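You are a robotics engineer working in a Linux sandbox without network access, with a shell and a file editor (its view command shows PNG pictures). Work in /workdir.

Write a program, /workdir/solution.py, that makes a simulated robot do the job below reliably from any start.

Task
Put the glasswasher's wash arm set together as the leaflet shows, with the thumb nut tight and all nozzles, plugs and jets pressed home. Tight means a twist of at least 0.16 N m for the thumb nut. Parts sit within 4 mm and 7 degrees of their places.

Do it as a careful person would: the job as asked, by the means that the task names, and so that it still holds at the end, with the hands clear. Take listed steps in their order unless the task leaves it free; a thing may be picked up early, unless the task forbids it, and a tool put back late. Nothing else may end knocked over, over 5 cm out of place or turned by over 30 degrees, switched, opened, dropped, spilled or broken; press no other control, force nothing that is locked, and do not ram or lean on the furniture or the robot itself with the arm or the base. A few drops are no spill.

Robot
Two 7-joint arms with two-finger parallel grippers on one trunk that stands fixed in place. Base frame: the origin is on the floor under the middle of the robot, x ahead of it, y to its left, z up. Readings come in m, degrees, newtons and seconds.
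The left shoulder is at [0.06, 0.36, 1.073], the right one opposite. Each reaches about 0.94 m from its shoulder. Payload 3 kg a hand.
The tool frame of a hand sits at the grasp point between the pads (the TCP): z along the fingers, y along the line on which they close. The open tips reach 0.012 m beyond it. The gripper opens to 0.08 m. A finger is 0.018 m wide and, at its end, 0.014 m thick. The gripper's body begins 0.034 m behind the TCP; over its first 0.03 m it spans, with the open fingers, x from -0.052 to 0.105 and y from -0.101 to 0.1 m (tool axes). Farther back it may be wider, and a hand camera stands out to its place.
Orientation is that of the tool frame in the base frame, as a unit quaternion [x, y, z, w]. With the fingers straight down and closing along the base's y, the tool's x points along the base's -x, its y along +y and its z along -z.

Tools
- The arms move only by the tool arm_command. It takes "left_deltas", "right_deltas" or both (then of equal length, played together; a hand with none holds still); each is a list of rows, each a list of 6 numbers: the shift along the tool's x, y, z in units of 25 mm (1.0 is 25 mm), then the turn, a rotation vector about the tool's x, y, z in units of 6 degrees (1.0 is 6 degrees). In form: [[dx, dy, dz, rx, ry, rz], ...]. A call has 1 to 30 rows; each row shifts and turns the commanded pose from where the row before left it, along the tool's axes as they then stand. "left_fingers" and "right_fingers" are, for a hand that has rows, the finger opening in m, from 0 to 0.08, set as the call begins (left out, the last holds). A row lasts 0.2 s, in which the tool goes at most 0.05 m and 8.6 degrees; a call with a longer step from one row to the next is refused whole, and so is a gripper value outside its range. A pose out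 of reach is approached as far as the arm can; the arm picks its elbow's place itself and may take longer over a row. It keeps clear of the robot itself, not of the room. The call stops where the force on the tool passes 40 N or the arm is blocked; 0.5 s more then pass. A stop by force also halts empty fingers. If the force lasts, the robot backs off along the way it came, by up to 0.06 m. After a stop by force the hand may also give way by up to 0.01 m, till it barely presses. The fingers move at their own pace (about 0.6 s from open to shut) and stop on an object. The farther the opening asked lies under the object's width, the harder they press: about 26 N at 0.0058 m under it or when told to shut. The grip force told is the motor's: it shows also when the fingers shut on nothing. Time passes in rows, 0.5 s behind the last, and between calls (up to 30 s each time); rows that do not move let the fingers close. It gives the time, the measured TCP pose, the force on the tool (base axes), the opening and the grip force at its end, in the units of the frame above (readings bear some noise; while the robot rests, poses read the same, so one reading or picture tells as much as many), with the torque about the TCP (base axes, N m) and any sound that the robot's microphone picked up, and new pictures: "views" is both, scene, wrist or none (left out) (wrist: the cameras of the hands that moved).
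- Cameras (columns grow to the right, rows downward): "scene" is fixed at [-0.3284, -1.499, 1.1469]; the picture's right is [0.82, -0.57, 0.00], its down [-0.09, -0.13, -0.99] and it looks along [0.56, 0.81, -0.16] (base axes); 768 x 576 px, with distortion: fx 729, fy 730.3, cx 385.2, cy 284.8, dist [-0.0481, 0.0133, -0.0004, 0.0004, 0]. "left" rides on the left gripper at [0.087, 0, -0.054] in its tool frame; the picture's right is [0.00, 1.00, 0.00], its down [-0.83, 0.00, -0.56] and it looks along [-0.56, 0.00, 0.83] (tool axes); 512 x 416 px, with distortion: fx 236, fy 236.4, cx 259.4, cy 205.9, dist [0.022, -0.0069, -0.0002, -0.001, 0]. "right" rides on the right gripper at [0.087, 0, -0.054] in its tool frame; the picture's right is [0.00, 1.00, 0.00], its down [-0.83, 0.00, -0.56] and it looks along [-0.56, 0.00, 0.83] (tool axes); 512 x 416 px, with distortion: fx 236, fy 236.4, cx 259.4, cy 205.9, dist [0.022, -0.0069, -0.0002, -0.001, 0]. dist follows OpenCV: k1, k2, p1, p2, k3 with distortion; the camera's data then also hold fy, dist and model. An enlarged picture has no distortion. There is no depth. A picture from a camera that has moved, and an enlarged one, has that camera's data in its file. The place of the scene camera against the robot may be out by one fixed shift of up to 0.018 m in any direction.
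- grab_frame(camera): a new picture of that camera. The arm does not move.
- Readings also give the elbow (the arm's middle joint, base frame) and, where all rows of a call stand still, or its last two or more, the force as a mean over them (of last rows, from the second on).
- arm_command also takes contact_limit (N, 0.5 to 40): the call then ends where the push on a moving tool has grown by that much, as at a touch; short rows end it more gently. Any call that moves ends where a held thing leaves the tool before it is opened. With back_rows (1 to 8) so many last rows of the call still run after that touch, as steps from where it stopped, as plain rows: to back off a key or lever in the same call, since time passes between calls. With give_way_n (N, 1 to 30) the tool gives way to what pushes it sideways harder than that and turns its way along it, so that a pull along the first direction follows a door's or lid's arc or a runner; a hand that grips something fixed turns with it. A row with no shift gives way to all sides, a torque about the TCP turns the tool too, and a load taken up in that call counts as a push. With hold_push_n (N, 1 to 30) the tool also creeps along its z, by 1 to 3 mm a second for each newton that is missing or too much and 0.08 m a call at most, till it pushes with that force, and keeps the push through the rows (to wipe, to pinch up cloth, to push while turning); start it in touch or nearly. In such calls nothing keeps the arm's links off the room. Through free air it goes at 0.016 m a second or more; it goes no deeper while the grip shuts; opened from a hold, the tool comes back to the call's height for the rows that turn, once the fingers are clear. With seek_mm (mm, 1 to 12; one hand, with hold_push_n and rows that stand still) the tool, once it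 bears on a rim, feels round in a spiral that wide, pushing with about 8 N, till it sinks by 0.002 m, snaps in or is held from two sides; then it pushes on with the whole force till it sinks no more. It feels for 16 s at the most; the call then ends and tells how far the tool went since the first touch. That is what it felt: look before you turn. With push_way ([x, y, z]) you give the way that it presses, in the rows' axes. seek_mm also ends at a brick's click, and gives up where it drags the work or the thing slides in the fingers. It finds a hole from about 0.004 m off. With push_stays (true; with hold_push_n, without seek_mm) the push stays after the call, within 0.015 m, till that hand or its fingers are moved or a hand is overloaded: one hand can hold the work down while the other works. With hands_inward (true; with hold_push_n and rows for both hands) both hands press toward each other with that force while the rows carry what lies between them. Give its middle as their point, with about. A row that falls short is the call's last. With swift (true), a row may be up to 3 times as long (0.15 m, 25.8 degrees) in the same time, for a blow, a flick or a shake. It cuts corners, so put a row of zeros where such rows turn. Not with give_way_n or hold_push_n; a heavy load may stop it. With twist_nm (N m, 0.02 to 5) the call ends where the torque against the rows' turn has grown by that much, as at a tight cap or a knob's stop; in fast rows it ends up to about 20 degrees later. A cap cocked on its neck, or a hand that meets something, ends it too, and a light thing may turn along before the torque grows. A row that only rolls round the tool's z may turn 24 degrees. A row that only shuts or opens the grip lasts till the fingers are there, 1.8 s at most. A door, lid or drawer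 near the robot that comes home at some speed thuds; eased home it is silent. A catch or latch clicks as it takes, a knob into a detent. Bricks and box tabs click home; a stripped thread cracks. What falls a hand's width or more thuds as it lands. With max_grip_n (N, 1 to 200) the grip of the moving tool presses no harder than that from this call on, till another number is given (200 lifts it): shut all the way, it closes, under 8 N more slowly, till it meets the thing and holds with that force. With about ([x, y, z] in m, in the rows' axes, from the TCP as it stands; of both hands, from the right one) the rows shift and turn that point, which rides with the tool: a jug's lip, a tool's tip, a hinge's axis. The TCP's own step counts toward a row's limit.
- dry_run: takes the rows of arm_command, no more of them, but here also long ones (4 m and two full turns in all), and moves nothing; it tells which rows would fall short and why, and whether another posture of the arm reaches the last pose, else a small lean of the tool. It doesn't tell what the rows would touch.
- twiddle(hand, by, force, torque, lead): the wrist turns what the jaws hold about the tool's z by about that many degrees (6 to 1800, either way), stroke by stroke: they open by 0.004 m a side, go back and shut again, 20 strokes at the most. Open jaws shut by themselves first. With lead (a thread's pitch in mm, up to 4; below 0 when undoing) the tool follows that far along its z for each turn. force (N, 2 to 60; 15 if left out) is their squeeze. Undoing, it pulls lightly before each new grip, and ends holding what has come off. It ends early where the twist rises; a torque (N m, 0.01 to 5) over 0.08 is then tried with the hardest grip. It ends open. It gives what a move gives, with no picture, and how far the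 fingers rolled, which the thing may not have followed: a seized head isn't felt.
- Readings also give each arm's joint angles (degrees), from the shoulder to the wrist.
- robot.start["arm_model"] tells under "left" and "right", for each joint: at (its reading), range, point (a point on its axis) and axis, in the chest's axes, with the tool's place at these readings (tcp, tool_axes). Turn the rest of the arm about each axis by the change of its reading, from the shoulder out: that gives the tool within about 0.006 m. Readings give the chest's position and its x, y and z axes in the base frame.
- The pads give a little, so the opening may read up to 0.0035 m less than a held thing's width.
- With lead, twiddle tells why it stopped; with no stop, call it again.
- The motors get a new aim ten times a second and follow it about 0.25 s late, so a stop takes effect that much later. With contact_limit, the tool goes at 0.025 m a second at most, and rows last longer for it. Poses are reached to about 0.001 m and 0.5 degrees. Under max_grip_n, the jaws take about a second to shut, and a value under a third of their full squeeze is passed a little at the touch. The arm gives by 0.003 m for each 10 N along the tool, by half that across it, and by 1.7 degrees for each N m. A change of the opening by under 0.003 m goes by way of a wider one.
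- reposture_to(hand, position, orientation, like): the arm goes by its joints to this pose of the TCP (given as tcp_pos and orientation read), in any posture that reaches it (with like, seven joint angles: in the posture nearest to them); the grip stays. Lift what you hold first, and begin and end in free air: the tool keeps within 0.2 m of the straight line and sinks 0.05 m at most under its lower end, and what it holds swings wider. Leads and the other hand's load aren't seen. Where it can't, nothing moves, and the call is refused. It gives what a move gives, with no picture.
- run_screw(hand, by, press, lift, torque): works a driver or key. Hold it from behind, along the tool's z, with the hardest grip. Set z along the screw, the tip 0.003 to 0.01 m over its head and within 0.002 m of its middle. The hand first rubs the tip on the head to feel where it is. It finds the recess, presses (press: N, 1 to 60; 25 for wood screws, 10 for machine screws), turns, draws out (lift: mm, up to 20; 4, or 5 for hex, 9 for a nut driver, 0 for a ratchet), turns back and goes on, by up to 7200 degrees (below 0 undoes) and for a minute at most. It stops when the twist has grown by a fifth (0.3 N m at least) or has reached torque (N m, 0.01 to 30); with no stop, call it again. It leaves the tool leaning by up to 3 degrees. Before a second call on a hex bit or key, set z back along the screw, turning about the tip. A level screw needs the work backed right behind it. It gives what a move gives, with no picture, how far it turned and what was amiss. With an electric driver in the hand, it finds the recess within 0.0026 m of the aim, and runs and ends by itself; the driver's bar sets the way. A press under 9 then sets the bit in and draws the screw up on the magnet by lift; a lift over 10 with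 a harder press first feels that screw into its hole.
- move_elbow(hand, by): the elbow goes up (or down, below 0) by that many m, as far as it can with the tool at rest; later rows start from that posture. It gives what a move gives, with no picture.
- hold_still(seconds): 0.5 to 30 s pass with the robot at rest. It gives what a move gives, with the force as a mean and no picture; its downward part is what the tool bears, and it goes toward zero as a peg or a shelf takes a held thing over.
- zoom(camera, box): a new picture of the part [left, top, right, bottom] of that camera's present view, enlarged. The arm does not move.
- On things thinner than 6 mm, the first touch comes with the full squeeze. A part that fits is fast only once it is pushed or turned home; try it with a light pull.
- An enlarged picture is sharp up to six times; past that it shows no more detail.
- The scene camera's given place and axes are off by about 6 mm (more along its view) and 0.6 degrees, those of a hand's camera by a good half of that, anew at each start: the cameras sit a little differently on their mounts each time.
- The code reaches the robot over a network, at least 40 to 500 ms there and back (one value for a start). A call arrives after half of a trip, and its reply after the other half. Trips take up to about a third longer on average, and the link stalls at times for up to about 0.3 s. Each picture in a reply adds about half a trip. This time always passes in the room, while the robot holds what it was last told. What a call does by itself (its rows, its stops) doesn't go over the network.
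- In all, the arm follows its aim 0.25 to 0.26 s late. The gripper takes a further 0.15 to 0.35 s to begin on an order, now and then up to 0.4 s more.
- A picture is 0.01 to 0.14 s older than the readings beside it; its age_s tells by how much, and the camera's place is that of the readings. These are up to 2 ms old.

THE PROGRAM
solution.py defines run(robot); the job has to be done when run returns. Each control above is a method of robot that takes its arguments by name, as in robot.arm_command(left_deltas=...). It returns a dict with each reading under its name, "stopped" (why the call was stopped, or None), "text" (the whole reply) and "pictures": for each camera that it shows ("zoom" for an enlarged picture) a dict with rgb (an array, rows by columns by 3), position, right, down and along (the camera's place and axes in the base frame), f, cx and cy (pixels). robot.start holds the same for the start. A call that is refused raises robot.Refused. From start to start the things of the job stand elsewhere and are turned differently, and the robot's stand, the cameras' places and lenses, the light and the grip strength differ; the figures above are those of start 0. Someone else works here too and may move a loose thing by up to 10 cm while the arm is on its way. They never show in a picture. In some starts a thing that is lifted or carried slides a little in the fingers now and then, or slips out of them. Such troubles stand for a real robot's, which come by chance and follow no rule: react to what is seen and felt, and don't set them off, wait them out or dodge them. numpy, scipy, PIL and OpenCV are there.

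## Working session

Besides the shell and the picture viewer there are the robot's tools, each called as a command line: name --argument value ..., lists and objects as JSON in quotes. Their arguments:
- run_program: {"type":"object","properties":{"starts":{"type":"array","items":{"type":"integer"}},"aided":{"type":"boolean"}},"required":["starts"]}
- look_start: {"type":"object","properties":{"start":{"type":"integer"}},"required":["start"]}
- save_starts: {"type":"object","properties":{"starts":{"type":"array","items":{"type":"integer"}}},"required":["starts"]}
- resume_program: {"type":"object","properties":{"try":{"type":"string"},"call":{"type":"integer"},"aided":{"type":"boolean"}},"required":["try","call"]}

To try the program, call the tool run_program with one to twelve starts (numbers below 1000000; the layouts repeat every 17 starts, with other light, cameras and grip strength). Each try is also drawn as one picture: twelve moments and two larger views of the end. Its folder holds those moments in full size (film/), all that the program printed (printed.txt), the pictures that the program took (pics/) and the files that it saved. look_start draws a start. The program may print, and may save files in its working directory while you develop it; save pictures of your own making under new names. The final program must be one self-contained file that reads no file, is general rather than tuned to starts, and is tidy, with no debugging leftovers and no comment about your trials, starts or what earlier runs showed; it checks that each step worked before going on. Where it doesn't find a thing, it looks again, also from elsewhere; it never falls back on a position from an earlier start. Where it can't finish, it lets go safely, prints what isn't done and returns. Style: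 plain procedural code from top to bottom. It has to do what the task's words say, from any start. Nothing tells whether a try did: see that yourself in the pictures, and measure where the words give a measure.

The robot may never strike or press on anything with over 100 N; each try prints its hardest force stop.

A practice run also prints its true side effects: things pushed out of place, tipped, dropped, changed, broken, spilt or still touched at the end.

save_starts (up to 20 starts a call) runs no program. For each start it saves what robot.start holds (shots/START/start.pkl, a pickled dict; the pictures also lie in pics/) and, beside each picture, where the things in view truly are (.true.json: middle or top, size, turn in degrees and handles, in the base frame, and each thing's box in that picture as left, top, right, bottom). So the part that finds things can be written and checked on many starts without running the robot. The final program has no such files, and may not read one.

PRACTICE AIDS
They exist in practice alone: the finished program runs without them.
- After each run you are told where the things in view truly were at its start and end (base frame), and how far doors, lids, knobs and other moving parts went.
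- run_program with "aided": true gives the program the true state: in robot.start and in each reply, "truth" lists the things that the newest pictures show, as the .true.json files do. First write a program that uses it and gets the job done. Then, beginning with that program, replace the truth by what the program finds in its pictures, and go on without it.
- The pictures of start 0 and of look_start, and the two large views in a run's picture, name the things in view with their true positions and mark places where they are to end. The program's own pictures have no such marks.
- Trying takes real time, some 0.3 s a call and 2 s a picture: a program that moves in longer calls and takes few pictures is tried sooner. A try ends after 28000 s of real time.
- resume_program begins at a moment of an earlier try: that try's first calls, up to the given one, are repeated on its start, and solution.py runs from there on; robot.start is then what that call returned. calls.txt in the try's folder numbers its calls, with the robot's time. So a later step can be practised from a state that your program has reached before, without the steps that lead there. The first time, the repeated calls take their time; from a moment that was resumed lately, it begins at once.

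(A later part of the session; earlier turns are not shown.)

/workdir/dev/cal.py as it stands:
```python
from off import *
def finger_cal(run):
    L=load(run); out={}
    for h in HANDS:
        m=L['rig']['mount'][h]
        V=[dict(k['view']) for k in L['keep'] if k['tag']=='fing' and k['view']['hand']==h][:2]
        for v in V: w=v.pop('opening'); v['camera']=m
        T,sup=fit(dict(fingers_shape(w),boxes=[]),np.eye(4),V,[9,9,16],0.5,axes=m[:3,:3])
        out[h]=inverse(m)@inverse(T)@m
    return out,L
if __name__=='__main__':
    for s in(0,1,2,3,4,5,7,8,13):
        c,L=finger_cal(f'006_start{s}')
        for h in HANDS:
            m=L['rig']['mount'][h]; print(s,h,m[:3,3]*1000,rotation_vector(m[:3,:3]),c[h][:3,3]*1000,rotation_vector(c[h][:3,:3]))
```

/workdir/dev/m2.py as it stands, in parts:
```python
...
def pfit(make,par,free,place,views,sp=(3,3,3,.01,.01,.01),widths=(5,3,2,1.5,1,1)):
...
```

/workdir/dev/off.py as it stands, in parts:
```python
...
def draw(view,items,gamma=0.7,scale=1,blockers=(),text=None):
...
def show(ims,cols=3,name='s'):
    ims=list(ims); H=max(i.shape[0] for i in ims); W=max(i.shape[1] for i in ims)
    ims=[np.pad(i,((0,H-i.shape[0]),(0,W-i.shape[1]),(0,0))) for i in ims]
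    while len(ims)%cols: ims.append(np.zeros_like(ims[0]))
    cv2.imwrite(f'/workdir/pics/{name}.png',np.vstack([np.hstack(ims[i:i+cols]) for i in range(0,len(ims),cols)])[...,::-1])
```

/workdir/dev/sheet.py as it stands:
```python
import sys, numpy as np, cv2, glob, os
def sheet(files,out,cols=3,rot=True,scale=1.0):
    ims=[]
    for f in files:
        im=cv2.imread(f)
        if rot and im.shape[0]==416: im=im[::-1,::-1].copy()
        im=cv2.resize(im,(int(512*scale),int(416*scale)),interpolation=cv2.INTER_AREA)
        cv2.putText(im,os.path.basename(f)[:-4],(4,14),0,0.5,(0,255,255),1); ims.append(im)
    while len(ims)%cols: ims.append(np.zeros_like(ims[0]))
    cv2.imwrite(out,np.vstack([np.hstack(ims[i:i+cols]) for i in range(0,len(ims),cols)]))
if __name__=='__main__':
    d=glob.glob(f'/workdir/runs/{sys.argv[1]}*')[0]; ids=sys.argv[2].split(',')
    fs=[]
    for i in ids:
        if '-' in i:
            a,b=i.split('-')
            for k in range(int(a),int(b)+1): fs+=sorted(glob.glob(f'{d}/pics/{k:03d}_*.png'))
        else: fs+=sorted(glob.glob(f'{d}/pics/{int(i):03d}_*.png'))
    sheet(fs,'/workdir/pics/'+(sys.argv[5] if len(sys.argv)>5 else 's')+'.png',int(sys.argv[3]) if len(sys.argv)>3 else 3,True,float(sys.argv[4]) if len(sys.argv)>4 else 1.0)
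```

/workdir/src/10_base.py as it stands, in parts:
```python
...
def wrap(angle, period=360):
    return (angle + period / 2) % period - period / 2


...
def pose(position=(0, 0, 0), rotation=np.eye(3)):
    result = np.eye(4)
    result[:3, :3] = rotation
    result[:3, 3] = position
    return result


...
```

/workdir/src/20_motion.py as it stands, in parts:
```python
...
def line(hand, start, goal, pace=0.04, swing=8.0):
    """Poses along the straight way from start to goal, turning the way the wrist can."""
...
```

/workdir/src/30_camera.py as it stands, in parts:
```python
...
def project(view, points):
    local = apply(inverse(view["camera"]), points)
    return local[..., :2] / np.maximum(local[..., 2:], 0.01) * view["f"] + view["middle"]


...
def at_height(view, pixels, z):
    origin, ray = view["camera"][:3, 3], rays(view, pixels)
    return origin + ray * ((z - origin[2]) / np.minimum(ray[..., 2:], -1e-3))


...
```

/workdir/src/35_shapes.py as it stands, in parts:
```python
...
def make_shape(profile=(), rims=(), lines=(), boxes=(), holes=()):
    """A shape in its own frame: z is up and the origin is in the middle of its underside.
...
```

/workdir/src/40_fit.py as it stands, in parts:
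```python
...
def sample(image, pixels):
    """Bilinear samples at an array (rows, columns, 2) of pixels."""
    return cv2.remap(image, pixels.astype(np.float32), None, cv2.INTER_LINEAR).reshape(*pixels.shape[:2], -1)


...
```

View /workdir/pics/s.png

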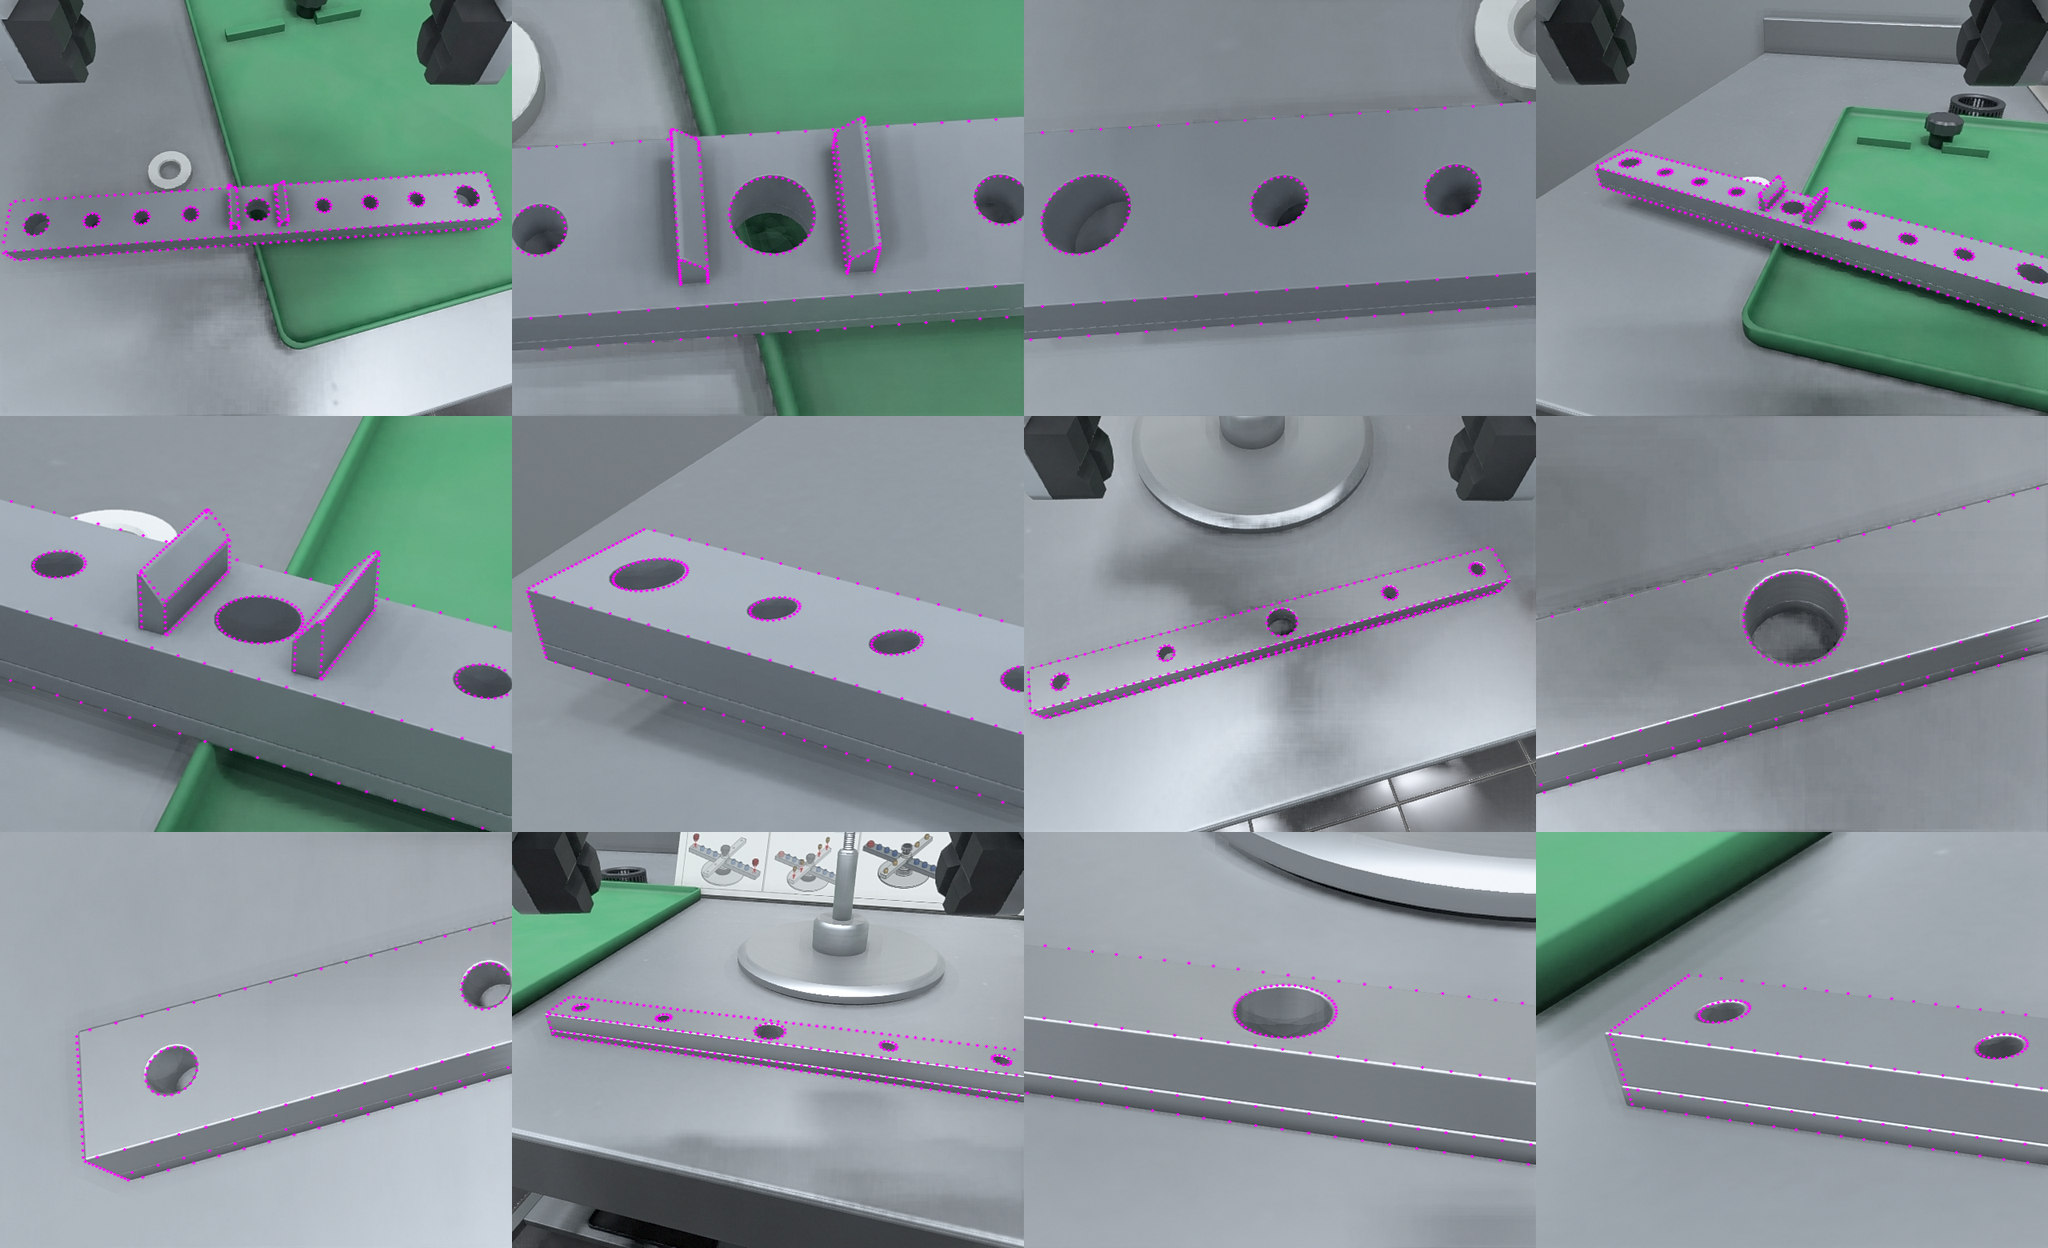

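```bash
cd /workdir
python3 - <<'E'
p='/workdir/src/35_shapes.py'
s=open(p).read()
s+='''def turned_shape(profile, rims, bore=None):
    return make_shape(profile, [(0, radius, z) for radius, z in rims], holes=[(0, bore, -1)] if bore else ())


def peg_shape(stem, shoulder, head, crown, height, dot=None):
    """A head on a stem, given by their radii and the heights where the head begins and ends."""
    profile = [(stem - 1.2, 0), (stem, 1.2), (stem, shoulder), (head, shoulder + 0.01), (head, height - 3), (crown, height)]
    return turned_shape(profile, profile[:2] + profile[3:] + ([(dot, height)] if dot else []))


def bar_shape(length, width, height, holes, saddle=False):
    """An arm along x. Its holes are (distance from the middle, radius) on either side of the bore."""
    low, high = (-length / 2, -width / 2, 0), (length / 2, width / 2, height)
    corners = [np.where(choice, high, low) for choice in itertools.product((0, 1), repeat=3)]
    lines = [(corners[i], corners[i + k]) for i in range(8) for k in (1, 2, 4) if not i & k]
    boxes = [(low, high)]
    for side in (-1, 1) if saddle else ():
        cheek = [(11.7 * side, 16.01), (11.7 * side, 22.7), (15.8 * side, 27.2), (16.4 * side, 27.2), (16.4 * side, 16.01)]
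        lines += [((x, -12, z), (x, 12, z)) for x, z in cheek[:2] + cheek[3:]]
        lines += [((a[0], y, a[1]), (b[0], y, b[1])) for y in (-12, 12) for a, b in zip(cheek, cheek[1:])]
        boxes += [np.sort([(inner * side, -12, 16), (16.4 * side, 12, top)], axis=0) for inner, top in ((11.7, 22.7), (14.8, 25.8))]
    holes = [(0, 7.4, -1)] + [(side * x, radius, 4) for side in (-1, 1) for x, radius in holes]
    return make_shape(rims=[(x, radius, height) for x, radius, _ in holes], lines=lines, boxes=boxes, holes=holes)


SHAPES = {
    "hub": turned_shape([(78, 0), (78, 3), (71.5, 12), (20.3, 12.01), (20.3, 30), (18, 34), (7, 34.01), (7, 79),
                         (5.7, 81), (3.7, 81.01), (3.7, 92.6), (2.95, 94)],
                        [(78, 3), (71.5, 12), (20.3, 12.02), (18, 34), (7, 34.02), (5.7, 81), (2.95, 94)]),
    "strainer": turned_shape([(28.8, 0), (28.8, 20)], [(28.8, 0), (28.8, 20), (22.7, 20)], 20.6),
    "ring": turned_shape([(14.9, 0), (14.9, 8)], [(14.9, 0), (14.9, 8), (7.45, 7)], 7.45),
    "wash arm": bar_shape(292, 32, 16, [(40, 4.7), (69, 4.7), (98, 4.7), (130, 7.15)], saddle=True),
    "rinse arm": bar_shape(244, 21.6, 14, [(58, 3.8), (108, 3.8)]),
    "nut": turned_shape([(10.8, 0), (10.8, 16), (16.6, 16.01), (16.6, 25.8), (14.5, 28)],
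                        [(10.8, 0), (16.6, 16.02), (16.6, 25.8), (14.5, 28)]),
    "nozzle": peg_shape(4.5, 10, 7.5, 5.7, 25, 2.95),
    "plug": peg_shape(6.9, 10, 11, 9.4, 23),
    "jet": peg_shape(3.5, 9, 6.1, 4.1, 23, 1.15),
}


'''
open(p,'w').write(s)
E
cd dev && cat > r1.py <<'E'
from cal import *
def rect(v,z=0.744,res=0.0016,x0=0.2,x1=1.0,y=0.66):
    xs=np.arange(x1,x0,-res); ys=np.arange(y,-y,-res)
    P=np.dstack([*np.meshgrid(xs,ys,indexing='ij'),np.full((len(xs),len(ys)),z)])
    return sample(v['rgb'],project(v,P))
ims=[]
for s in(0,1,2,3,4,5,7,8,13):
    cor,L=finger_cal(f'006_start{s}')
    V={k['view']['hand']:dict(k['view'],camera=k['view']['given']@cor[k['view']['hand']]) for k in L['keep'] if k['tag']=='top'}
    a,b=rect(V['left']),rect(V['right']); w=a.shape[1]//2
    im=np.hstack([a[:,:w],b[:,w:]]); im=(255*(im/255.)**.7).astype('u1')
    cv2.putText(im,str(s),(4,24),0,0.8,(255,0,0),2); ims.append(cv2.resize(im,None,fx=.8,fy=.8,interpolation=cv2.INTER_AREA))
show(ims,3)
E
python3 r1.py
```

```text
(no output)
```

View /workdir/pics/s.png

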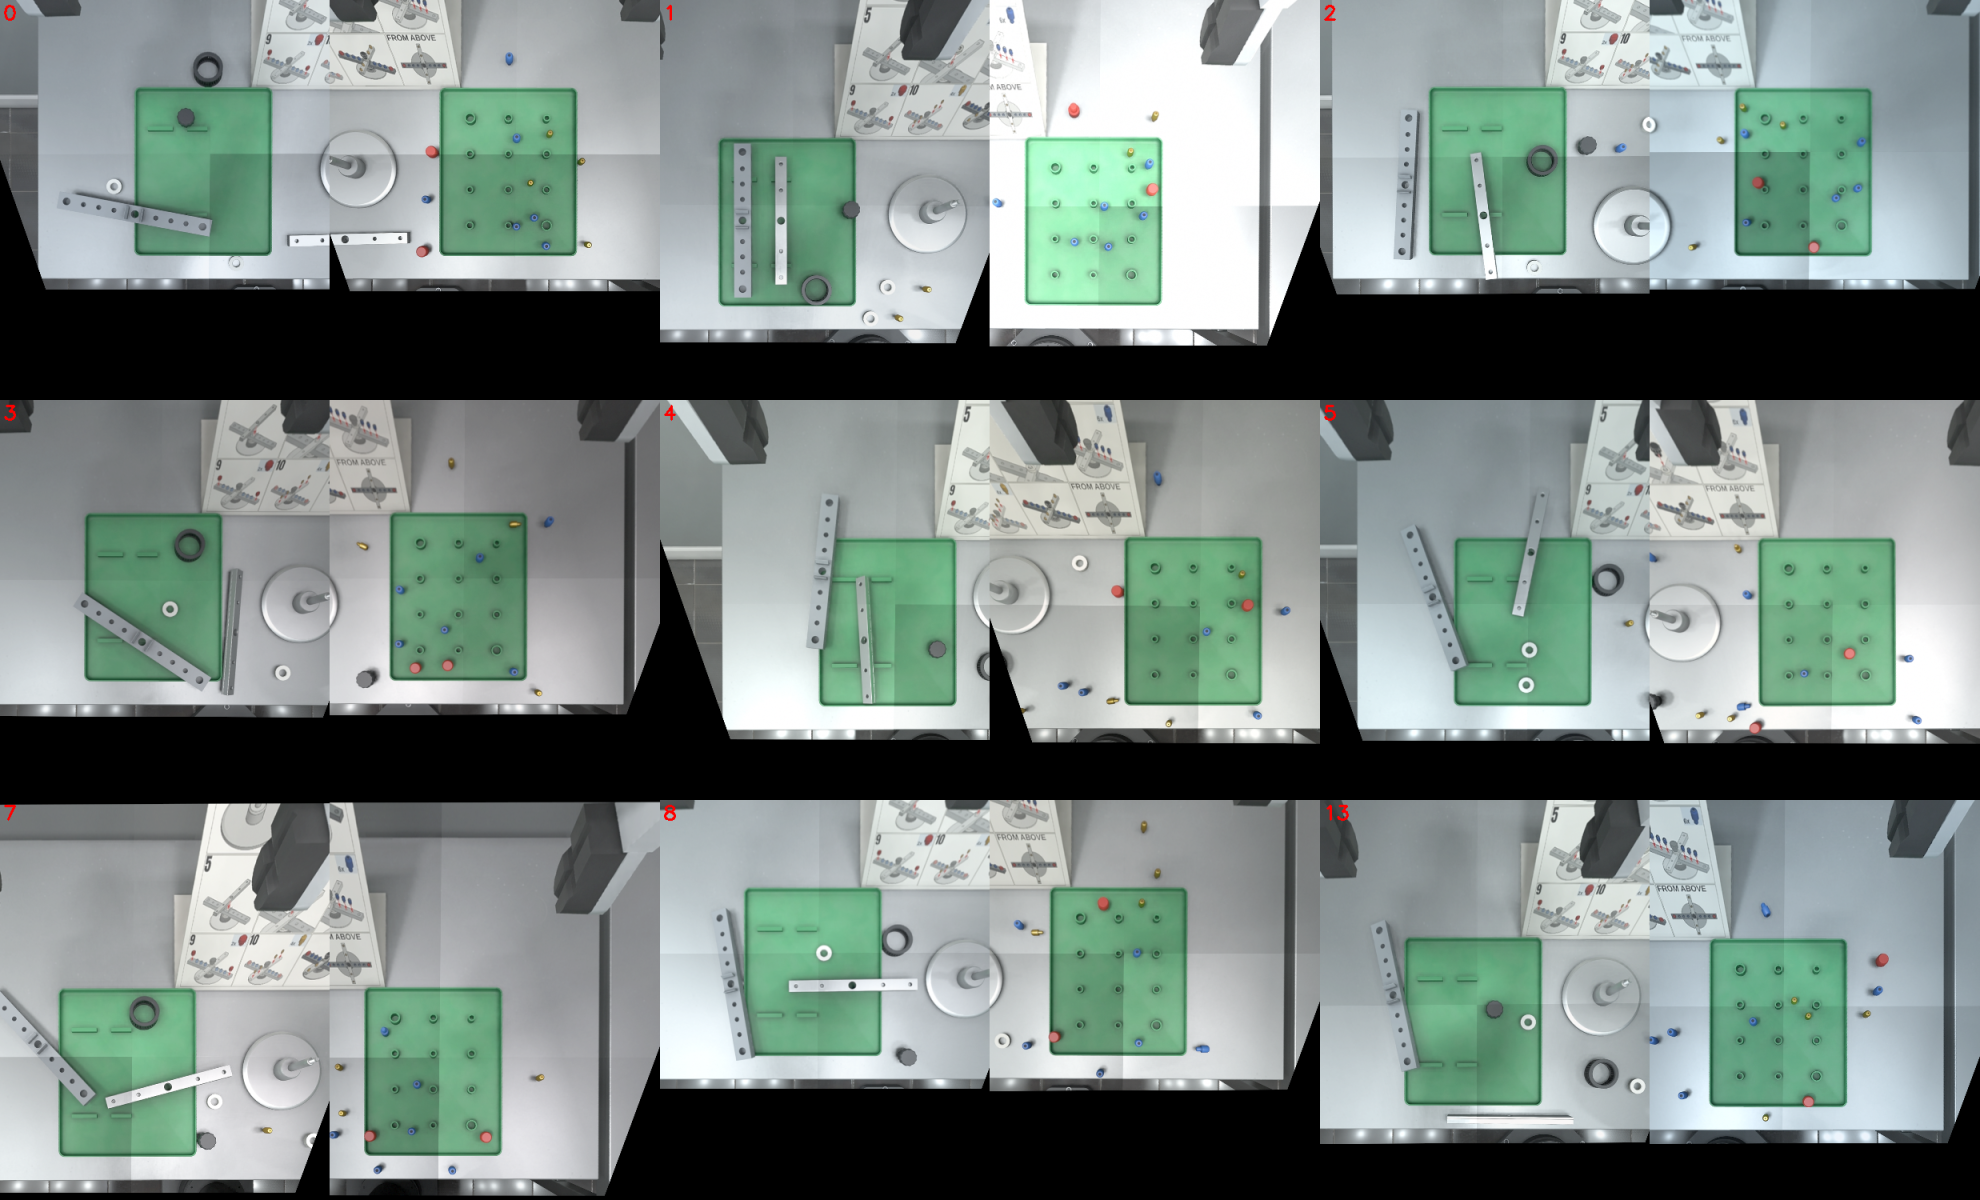

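```bash
cd /workdir/dev && cat > r2.py <<'E'
from cal import *
cor,L=finger_cal('006_start13')
V={(k['tag'],k['view']['hand']):dict(k['view'],camera=k['view']['given']@cor[k['view']['hand']]) for k in L['keep'] if k['tag'] in('top','side')}
def rect(v,z,res,x0,x1,y0,y1):
    xs=np.arange(x1,x0,-res); ys=np.arange(y1,y0,-res)
    P=np.dstack([*np.meshgrid(xs,ys,indexing='ij'),np.full((len(xs),len(ys)),z)])
    im=(255*(sample(v['rgb'],project(v,P))/255.)**.7).astype('u1')
    for x in np.arange(np.ceil(x0*20)/20,x1,.05):
        r=int((x1-x)/res); cv2.line(im,(0,r),(2000,r),(255,0,0),1); cv2.putText(im,f'{x:.2f}',(0,r),0,.4,(255,0,0))
    for y in np.arange(np.ceil(y0*20)/20,y1,.05):
        c=int((y1-y)/res); cv2.line(im,(c,0),(c,2000),(255,0,0),1); cv2.putText(im,f'{y:.2f}',(c,12),0,.4,(255,0,0))
    return im
show([rect(V['top','left'],.753,.0005,.33,.76,.17,.53),rect(V['top','right'],.755,.0005,.33,.76,-.43,-.07)],2)
def green(rgb):
    a=cv2.GaussianBlur(rgb,(0,0),1).astype(float); return (a[...,1]>1.2*a[...,0]+3)&(a[...,1]>1.12*a[...,2]+3)
for s in(0,1,2,3,4,5,7,8,13):
    cor,L=finger_cal(f'006_start{s}'); o=[]
    for k in L['keep']:
        if k['tag']!='top': continue
        v=dict(k['view'],camera=k['view']['given']@cor[k['view']['hand']])
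        n,lab,st,_=cv2.connectedComponentsWithStats(cv2.morphologyEx(green(v['rgb']).astype('u1'),cv2.MORPH_CLOSE,np.ones((25,25)))); i=1+st[1:,4].argmax()
        yy,xx=np.nonzero(lab==i); P=at_height(v,np.c_[xx,yy],.751)
        c,sz,a=cv2.minAreaRect((P[:,:2]*1000).astype('f4')); o+=[np.array(c),np.array(sorted(sz)),round(wrap(a,90),2)]
    print(s,*o,o[0]-o[3])
E
python3 r2.py
```

```text
0 [657.578 254.363] [271.952 335.068] -0.2 [ 655.495 -357.935] [277.113 331.814] -0.24 [  2.083 612.299]
1 [555.49  406.371] [271.956 332.473] 0.08 [ 556.906 -205.943] [272.47  332.292] -0.31 [ -1.416 612.314]
2 [657.321 305.2  ] [272.542 332.286] 0.04 [ 655.323 -306.076] [271.166 331.427] 0.04 [  1.997 611.275]
3 [604.924 353.454] [272.839 331.994] -0.09 [ 606.182 -256.004] [272.039 331.806] -0.18 [ -1.258 609.458]
4 [555.544 205.247] [271.639 332.978] -0.08 [ 557.358 -405.586] [273.139 333.301] -0.09 [ -1.814 610.833]
5 [556.401 254.155] [275.998 333.2  ] -0.24 [ 555.592 -353.045] [271.875 332.18 ] 0.24 [  0.809 607.199]
7 [454.057 402.869] [279.319 331.798] 0.25 [ 456.33  -205.358] [272.411 332.418] -0.18 [ -2.273 608.227]
8 [656.193 354.249] [274.508 332.237] -0.07 [ 656.516 -255.907] [272.434 332.743] -0.24 [ -0.323 610.155]
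13 [556.74  354.974] [273.1   332.749] -0.16 [ 545.288 -255.803] [271.19  348.331] -0.07 [ 11.452 610.777]
```

View /workdir/pics/s.png

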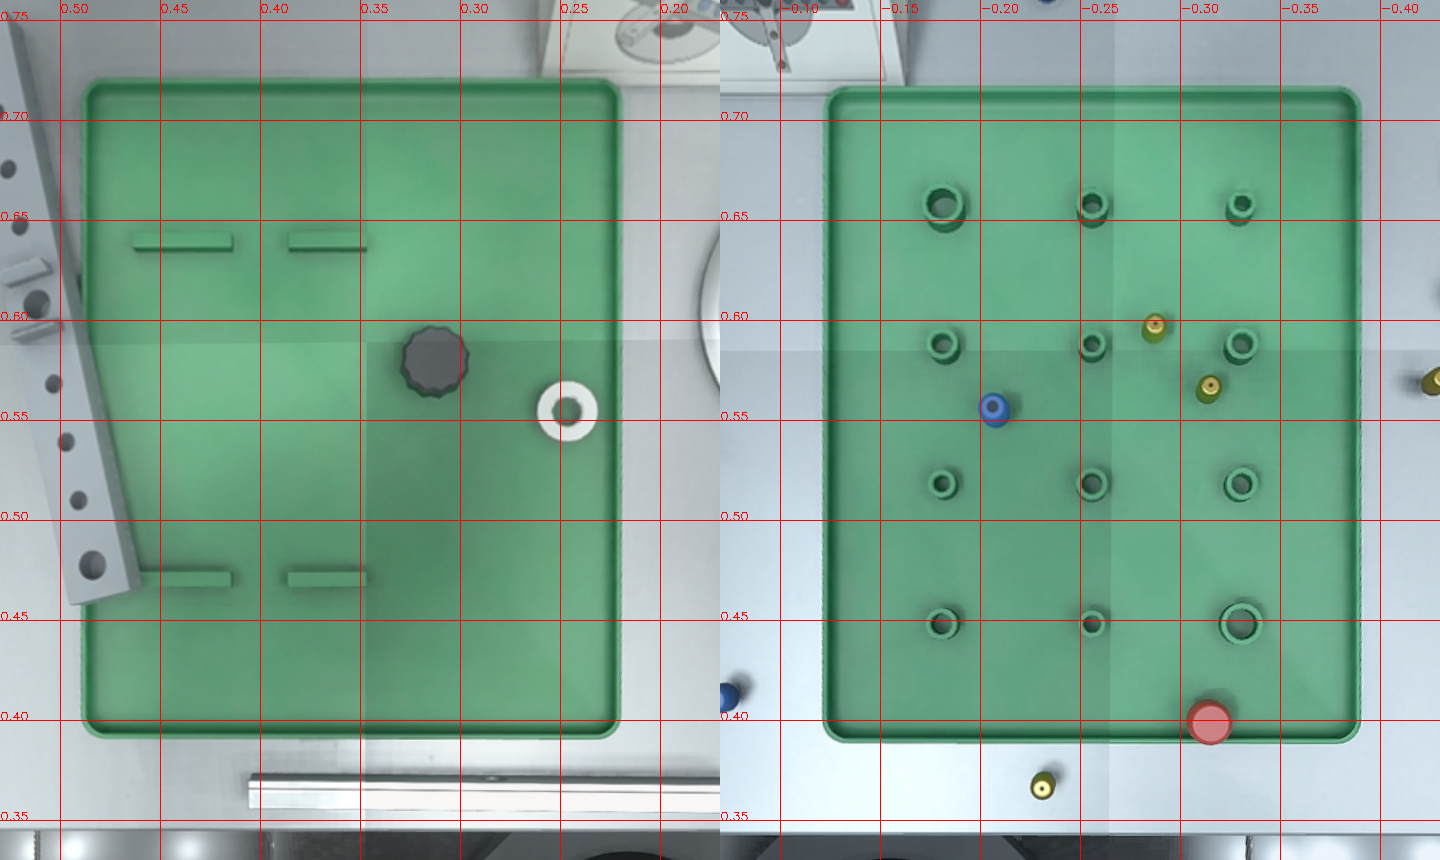

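```bash
cd /workdir/dev && cat > r3.py <<'E'
from m2 import *
import inspect
cor,L=finger_cal('006_start3')
vs=[dict(k['view'],camera=k['view']['given']@cor[k['view']['hand']]) for k in L['keep'] if k['tag'] in('wide','side')]
def leaf(W=205,S=280,z0=4,tilt=30,Wb=210,D=150):
    t=(S*np.sin(np.radians(tilt)),S*np.cos(np.radians(tilt))+z0)
    return make_shape(lines=[((0,-W,z0),(0,W,z0)),((t[0],-W,t[1]),(t[0],W,t[1]))]+[((0,y,z0),(t[0],y,t[1])) for y in(-W,W)]+[((0,y,4),(D,y,4)) for y in(-Wb,Wb)])
pl=pose([.605+.17,.05,.74])
par={k:float(p.default) for k,p in inspect.signature(leaf).parameters.items()}
sh,pl=pfit(leaf,par,['W','S','tilt','Wb'],pl,vs,sp=(5,3,.1,.01,.01,.01),widths=(8,8,6,5,4,3,2,2,1.5,1,1))
show([draw(v,[(sh,pl)],scale=1000/v['rgb'].shape[1],gamma=1) for v in vs],2)
E
python3 r3.py
```

```text
leaf [769.392  42.749 740.072] [ 0.     0.    -0.005] 0.72 {'W': 204.82, 'S': 274.55, 'z0': 4.0, 'tilt': 29.27, 'Wb': 202.81, 'D': 150.0}
```

View /workdir/pics/s.png

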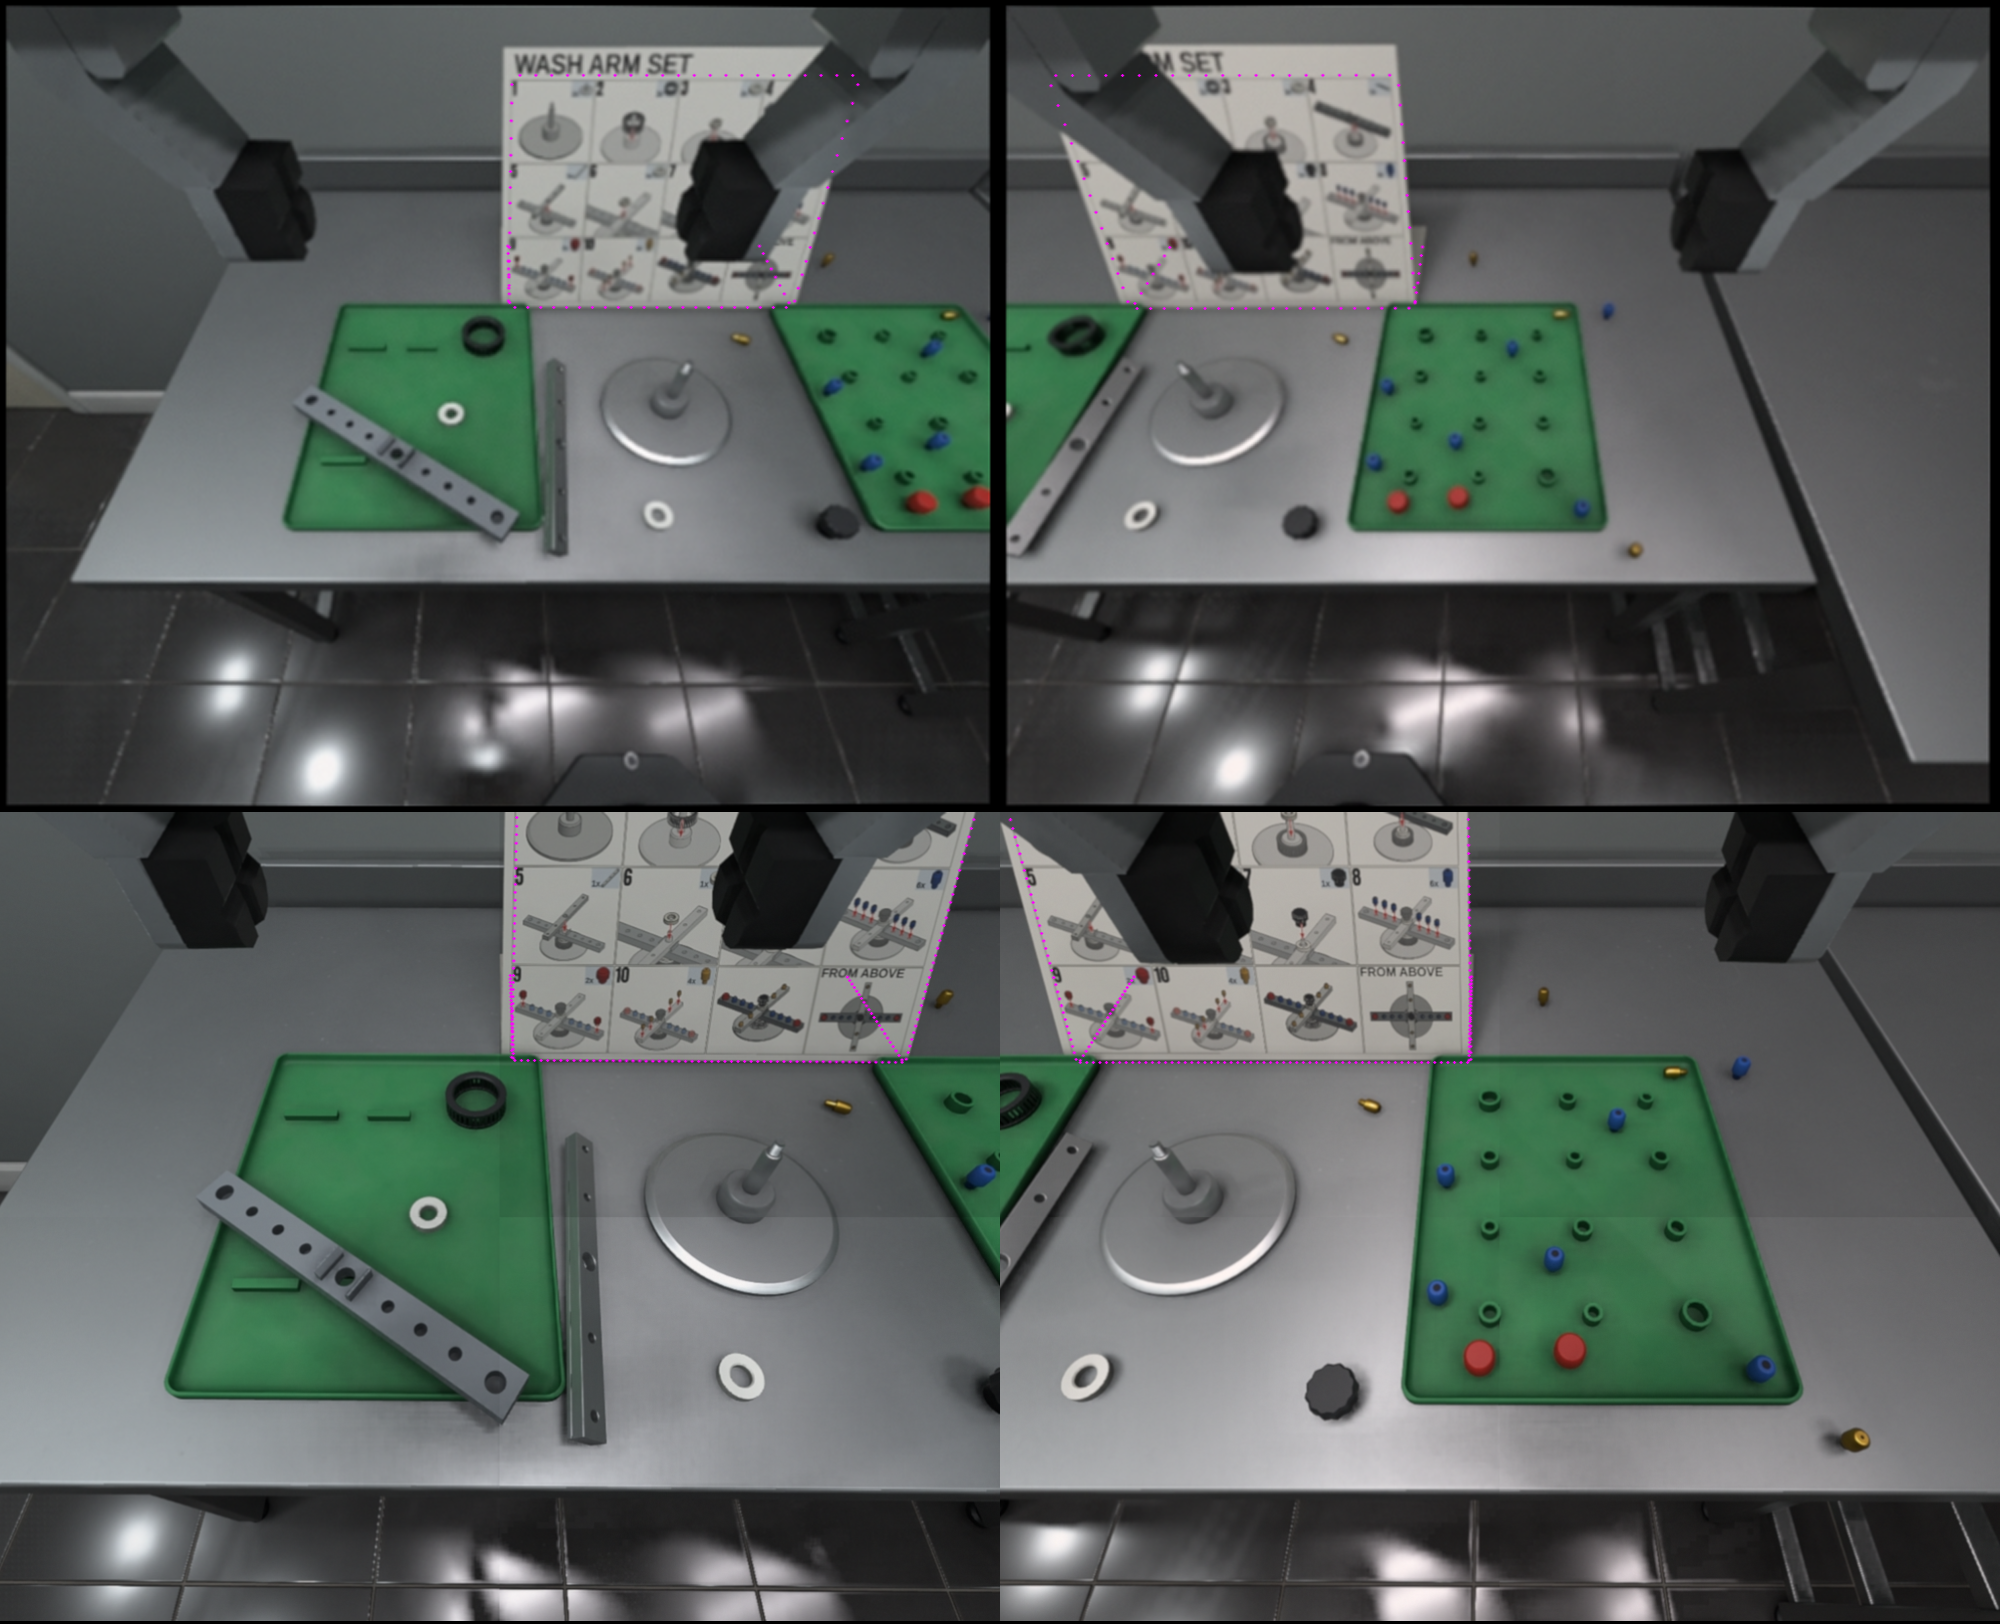

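```bash
cd /workdir && ls runs/003_start0/pics/*.png | xargs -n1 basename | tr '\n' ' '; ls runs/002_start0/pics/*.png | xargs -n1 basename | tr '\n' ' '; ls runs/004_start0/pics/*.png | xargs -n1 basename | tr '\n' ' '; python3 dev/sheet.py 003 0-30 7 0.5 s
```

```text
000_left.png 000_right.png 000_scene.png 002_zoom.png 003_zoom.png 004_zoom.png 007_zoom.png 008_zoom.png 009_zoom.png 011_zoom.png 014_zoom.png 016_zoom.png 019_zoom.png 021_zoom.png 024_zoom.png 026_zoom.png 027_zoom.png 028_zoom.png 031_zoom.png 032_zoom.png 033_zoom.png 036_zoom.png 037_zoom.png 038_zoom.png 040_zoom.png 041_zoom.png 042_zoom.png 047_zoom.png 049_zoom.png 052_zoom.png 054_zoom.png 057_zoom.png 059_zoom.png 000_left.png 000_right.png 000_scene.png 001_zoom.png 002_zoom.png 003_zoom.png 004_zoom.png 005_zoom.png 006_zoom.png 007_zoom.png 008_zoom.png 009_zoom.png 010_zoom.png 000_left.png 000_right.png 000_scene.png 005_zoom.png 008_zoom.png 012_zoom.png 015_zoom.png 019_zoom.png 022_zoom.png 023_zoom.png 027_zoom.png 030_zoom.png 034_zoom.png 037_zoom.png 041_zoom.png 044_zoom.png 045_zoom.png 049_zoom.png 051_zoom.png 054_zoom.png 
```

View /workdir/pics/s.png

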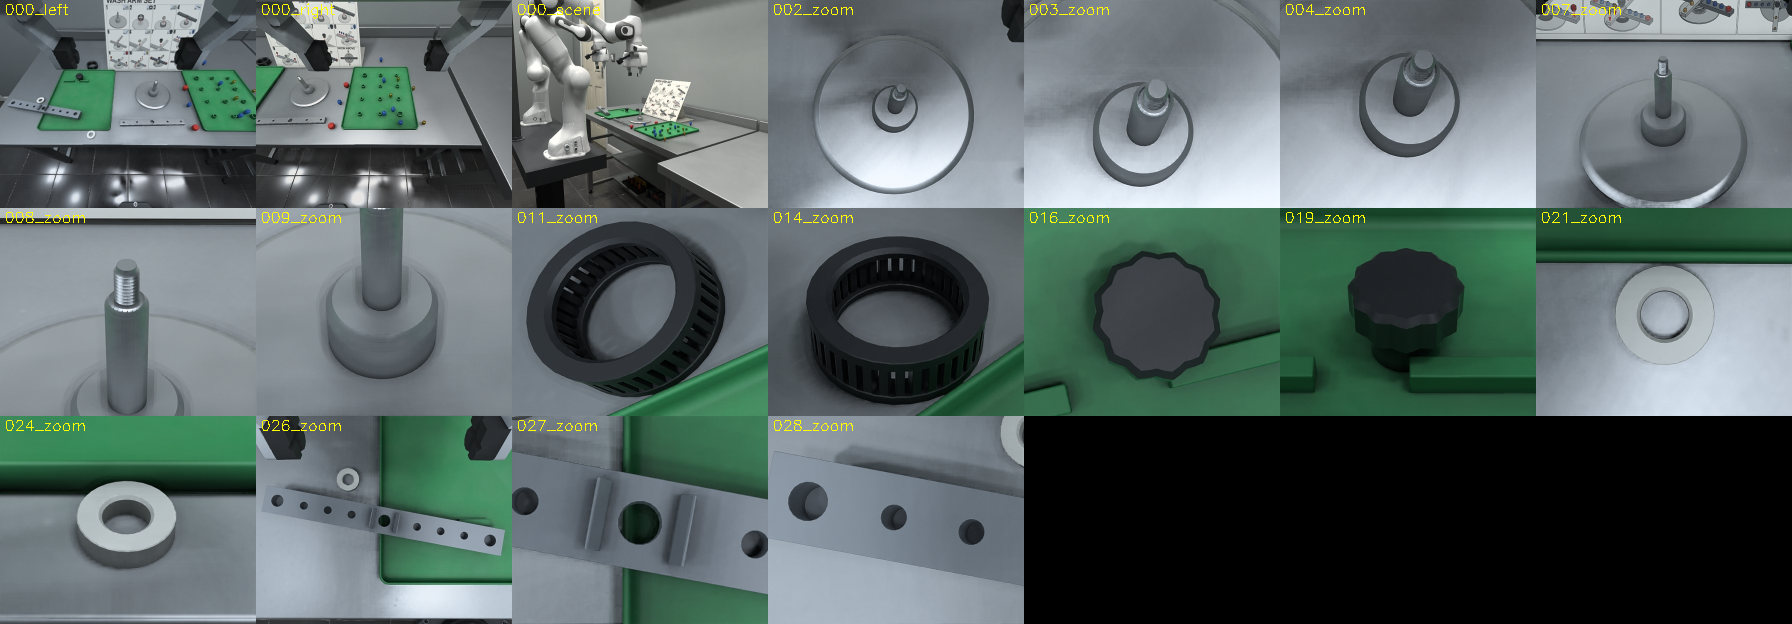

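```bash
cd /workdir && python3 dev/sheet.py 004_start0 22,23,44,45,49,51,54 4 0.9 s; cat dev/e2.py | tail -20
```

```text
    go('right',[0.35,-0.45,1.1],ori())
    for h,sg in(('left',1),('right',-1)):
        for yaw,el in [(0,45),(-45*sg,55),(30*sg,55),(-20*sg,75),(-20*sg,32)]:
            p,R=aim(X,0.33,yaw,el,h)
            go(h,p,R); go(h,p,R,still=1)
            keep(zoom_at(h,X,0.25),'leaf',h)
        go(h,[0.35,0.45*sg,1.1],ori(),still=2)
        keep(robot.zoom(camera=h,box=[60,230,260,392]),'fing',h)
        keep(robot.zoom(camera=h,box=[260,230,460,392]),'fing',h)
    if key==0:
        go('left',[0.45,0.08,1.0],ori(0),grip=0.02)
        for X,yaw,el in [([0.45,0.08,1.04],90,5)]:
            p,R=aim(X,0.36,yaw,el,'right'); print(p)
            go('right',p,R,still=2)
            keep(zoom_at('right',X,0.2),'grip','right')
            go('left',[0.45,0.08,1.0],ori(-90),grip=0.08,still=2)
            keep(zoom_at('right',X,0.22),'grip','right')
            go('left',[0.45,0.08,1.0],ori(0,0,60),grip=0.08,still=2)
            keep(zoom_at('right',[0.45,0.08,1.0],0.22),'grip','right')
    pickle.dump(log,open('log.pkl','wb'))
```

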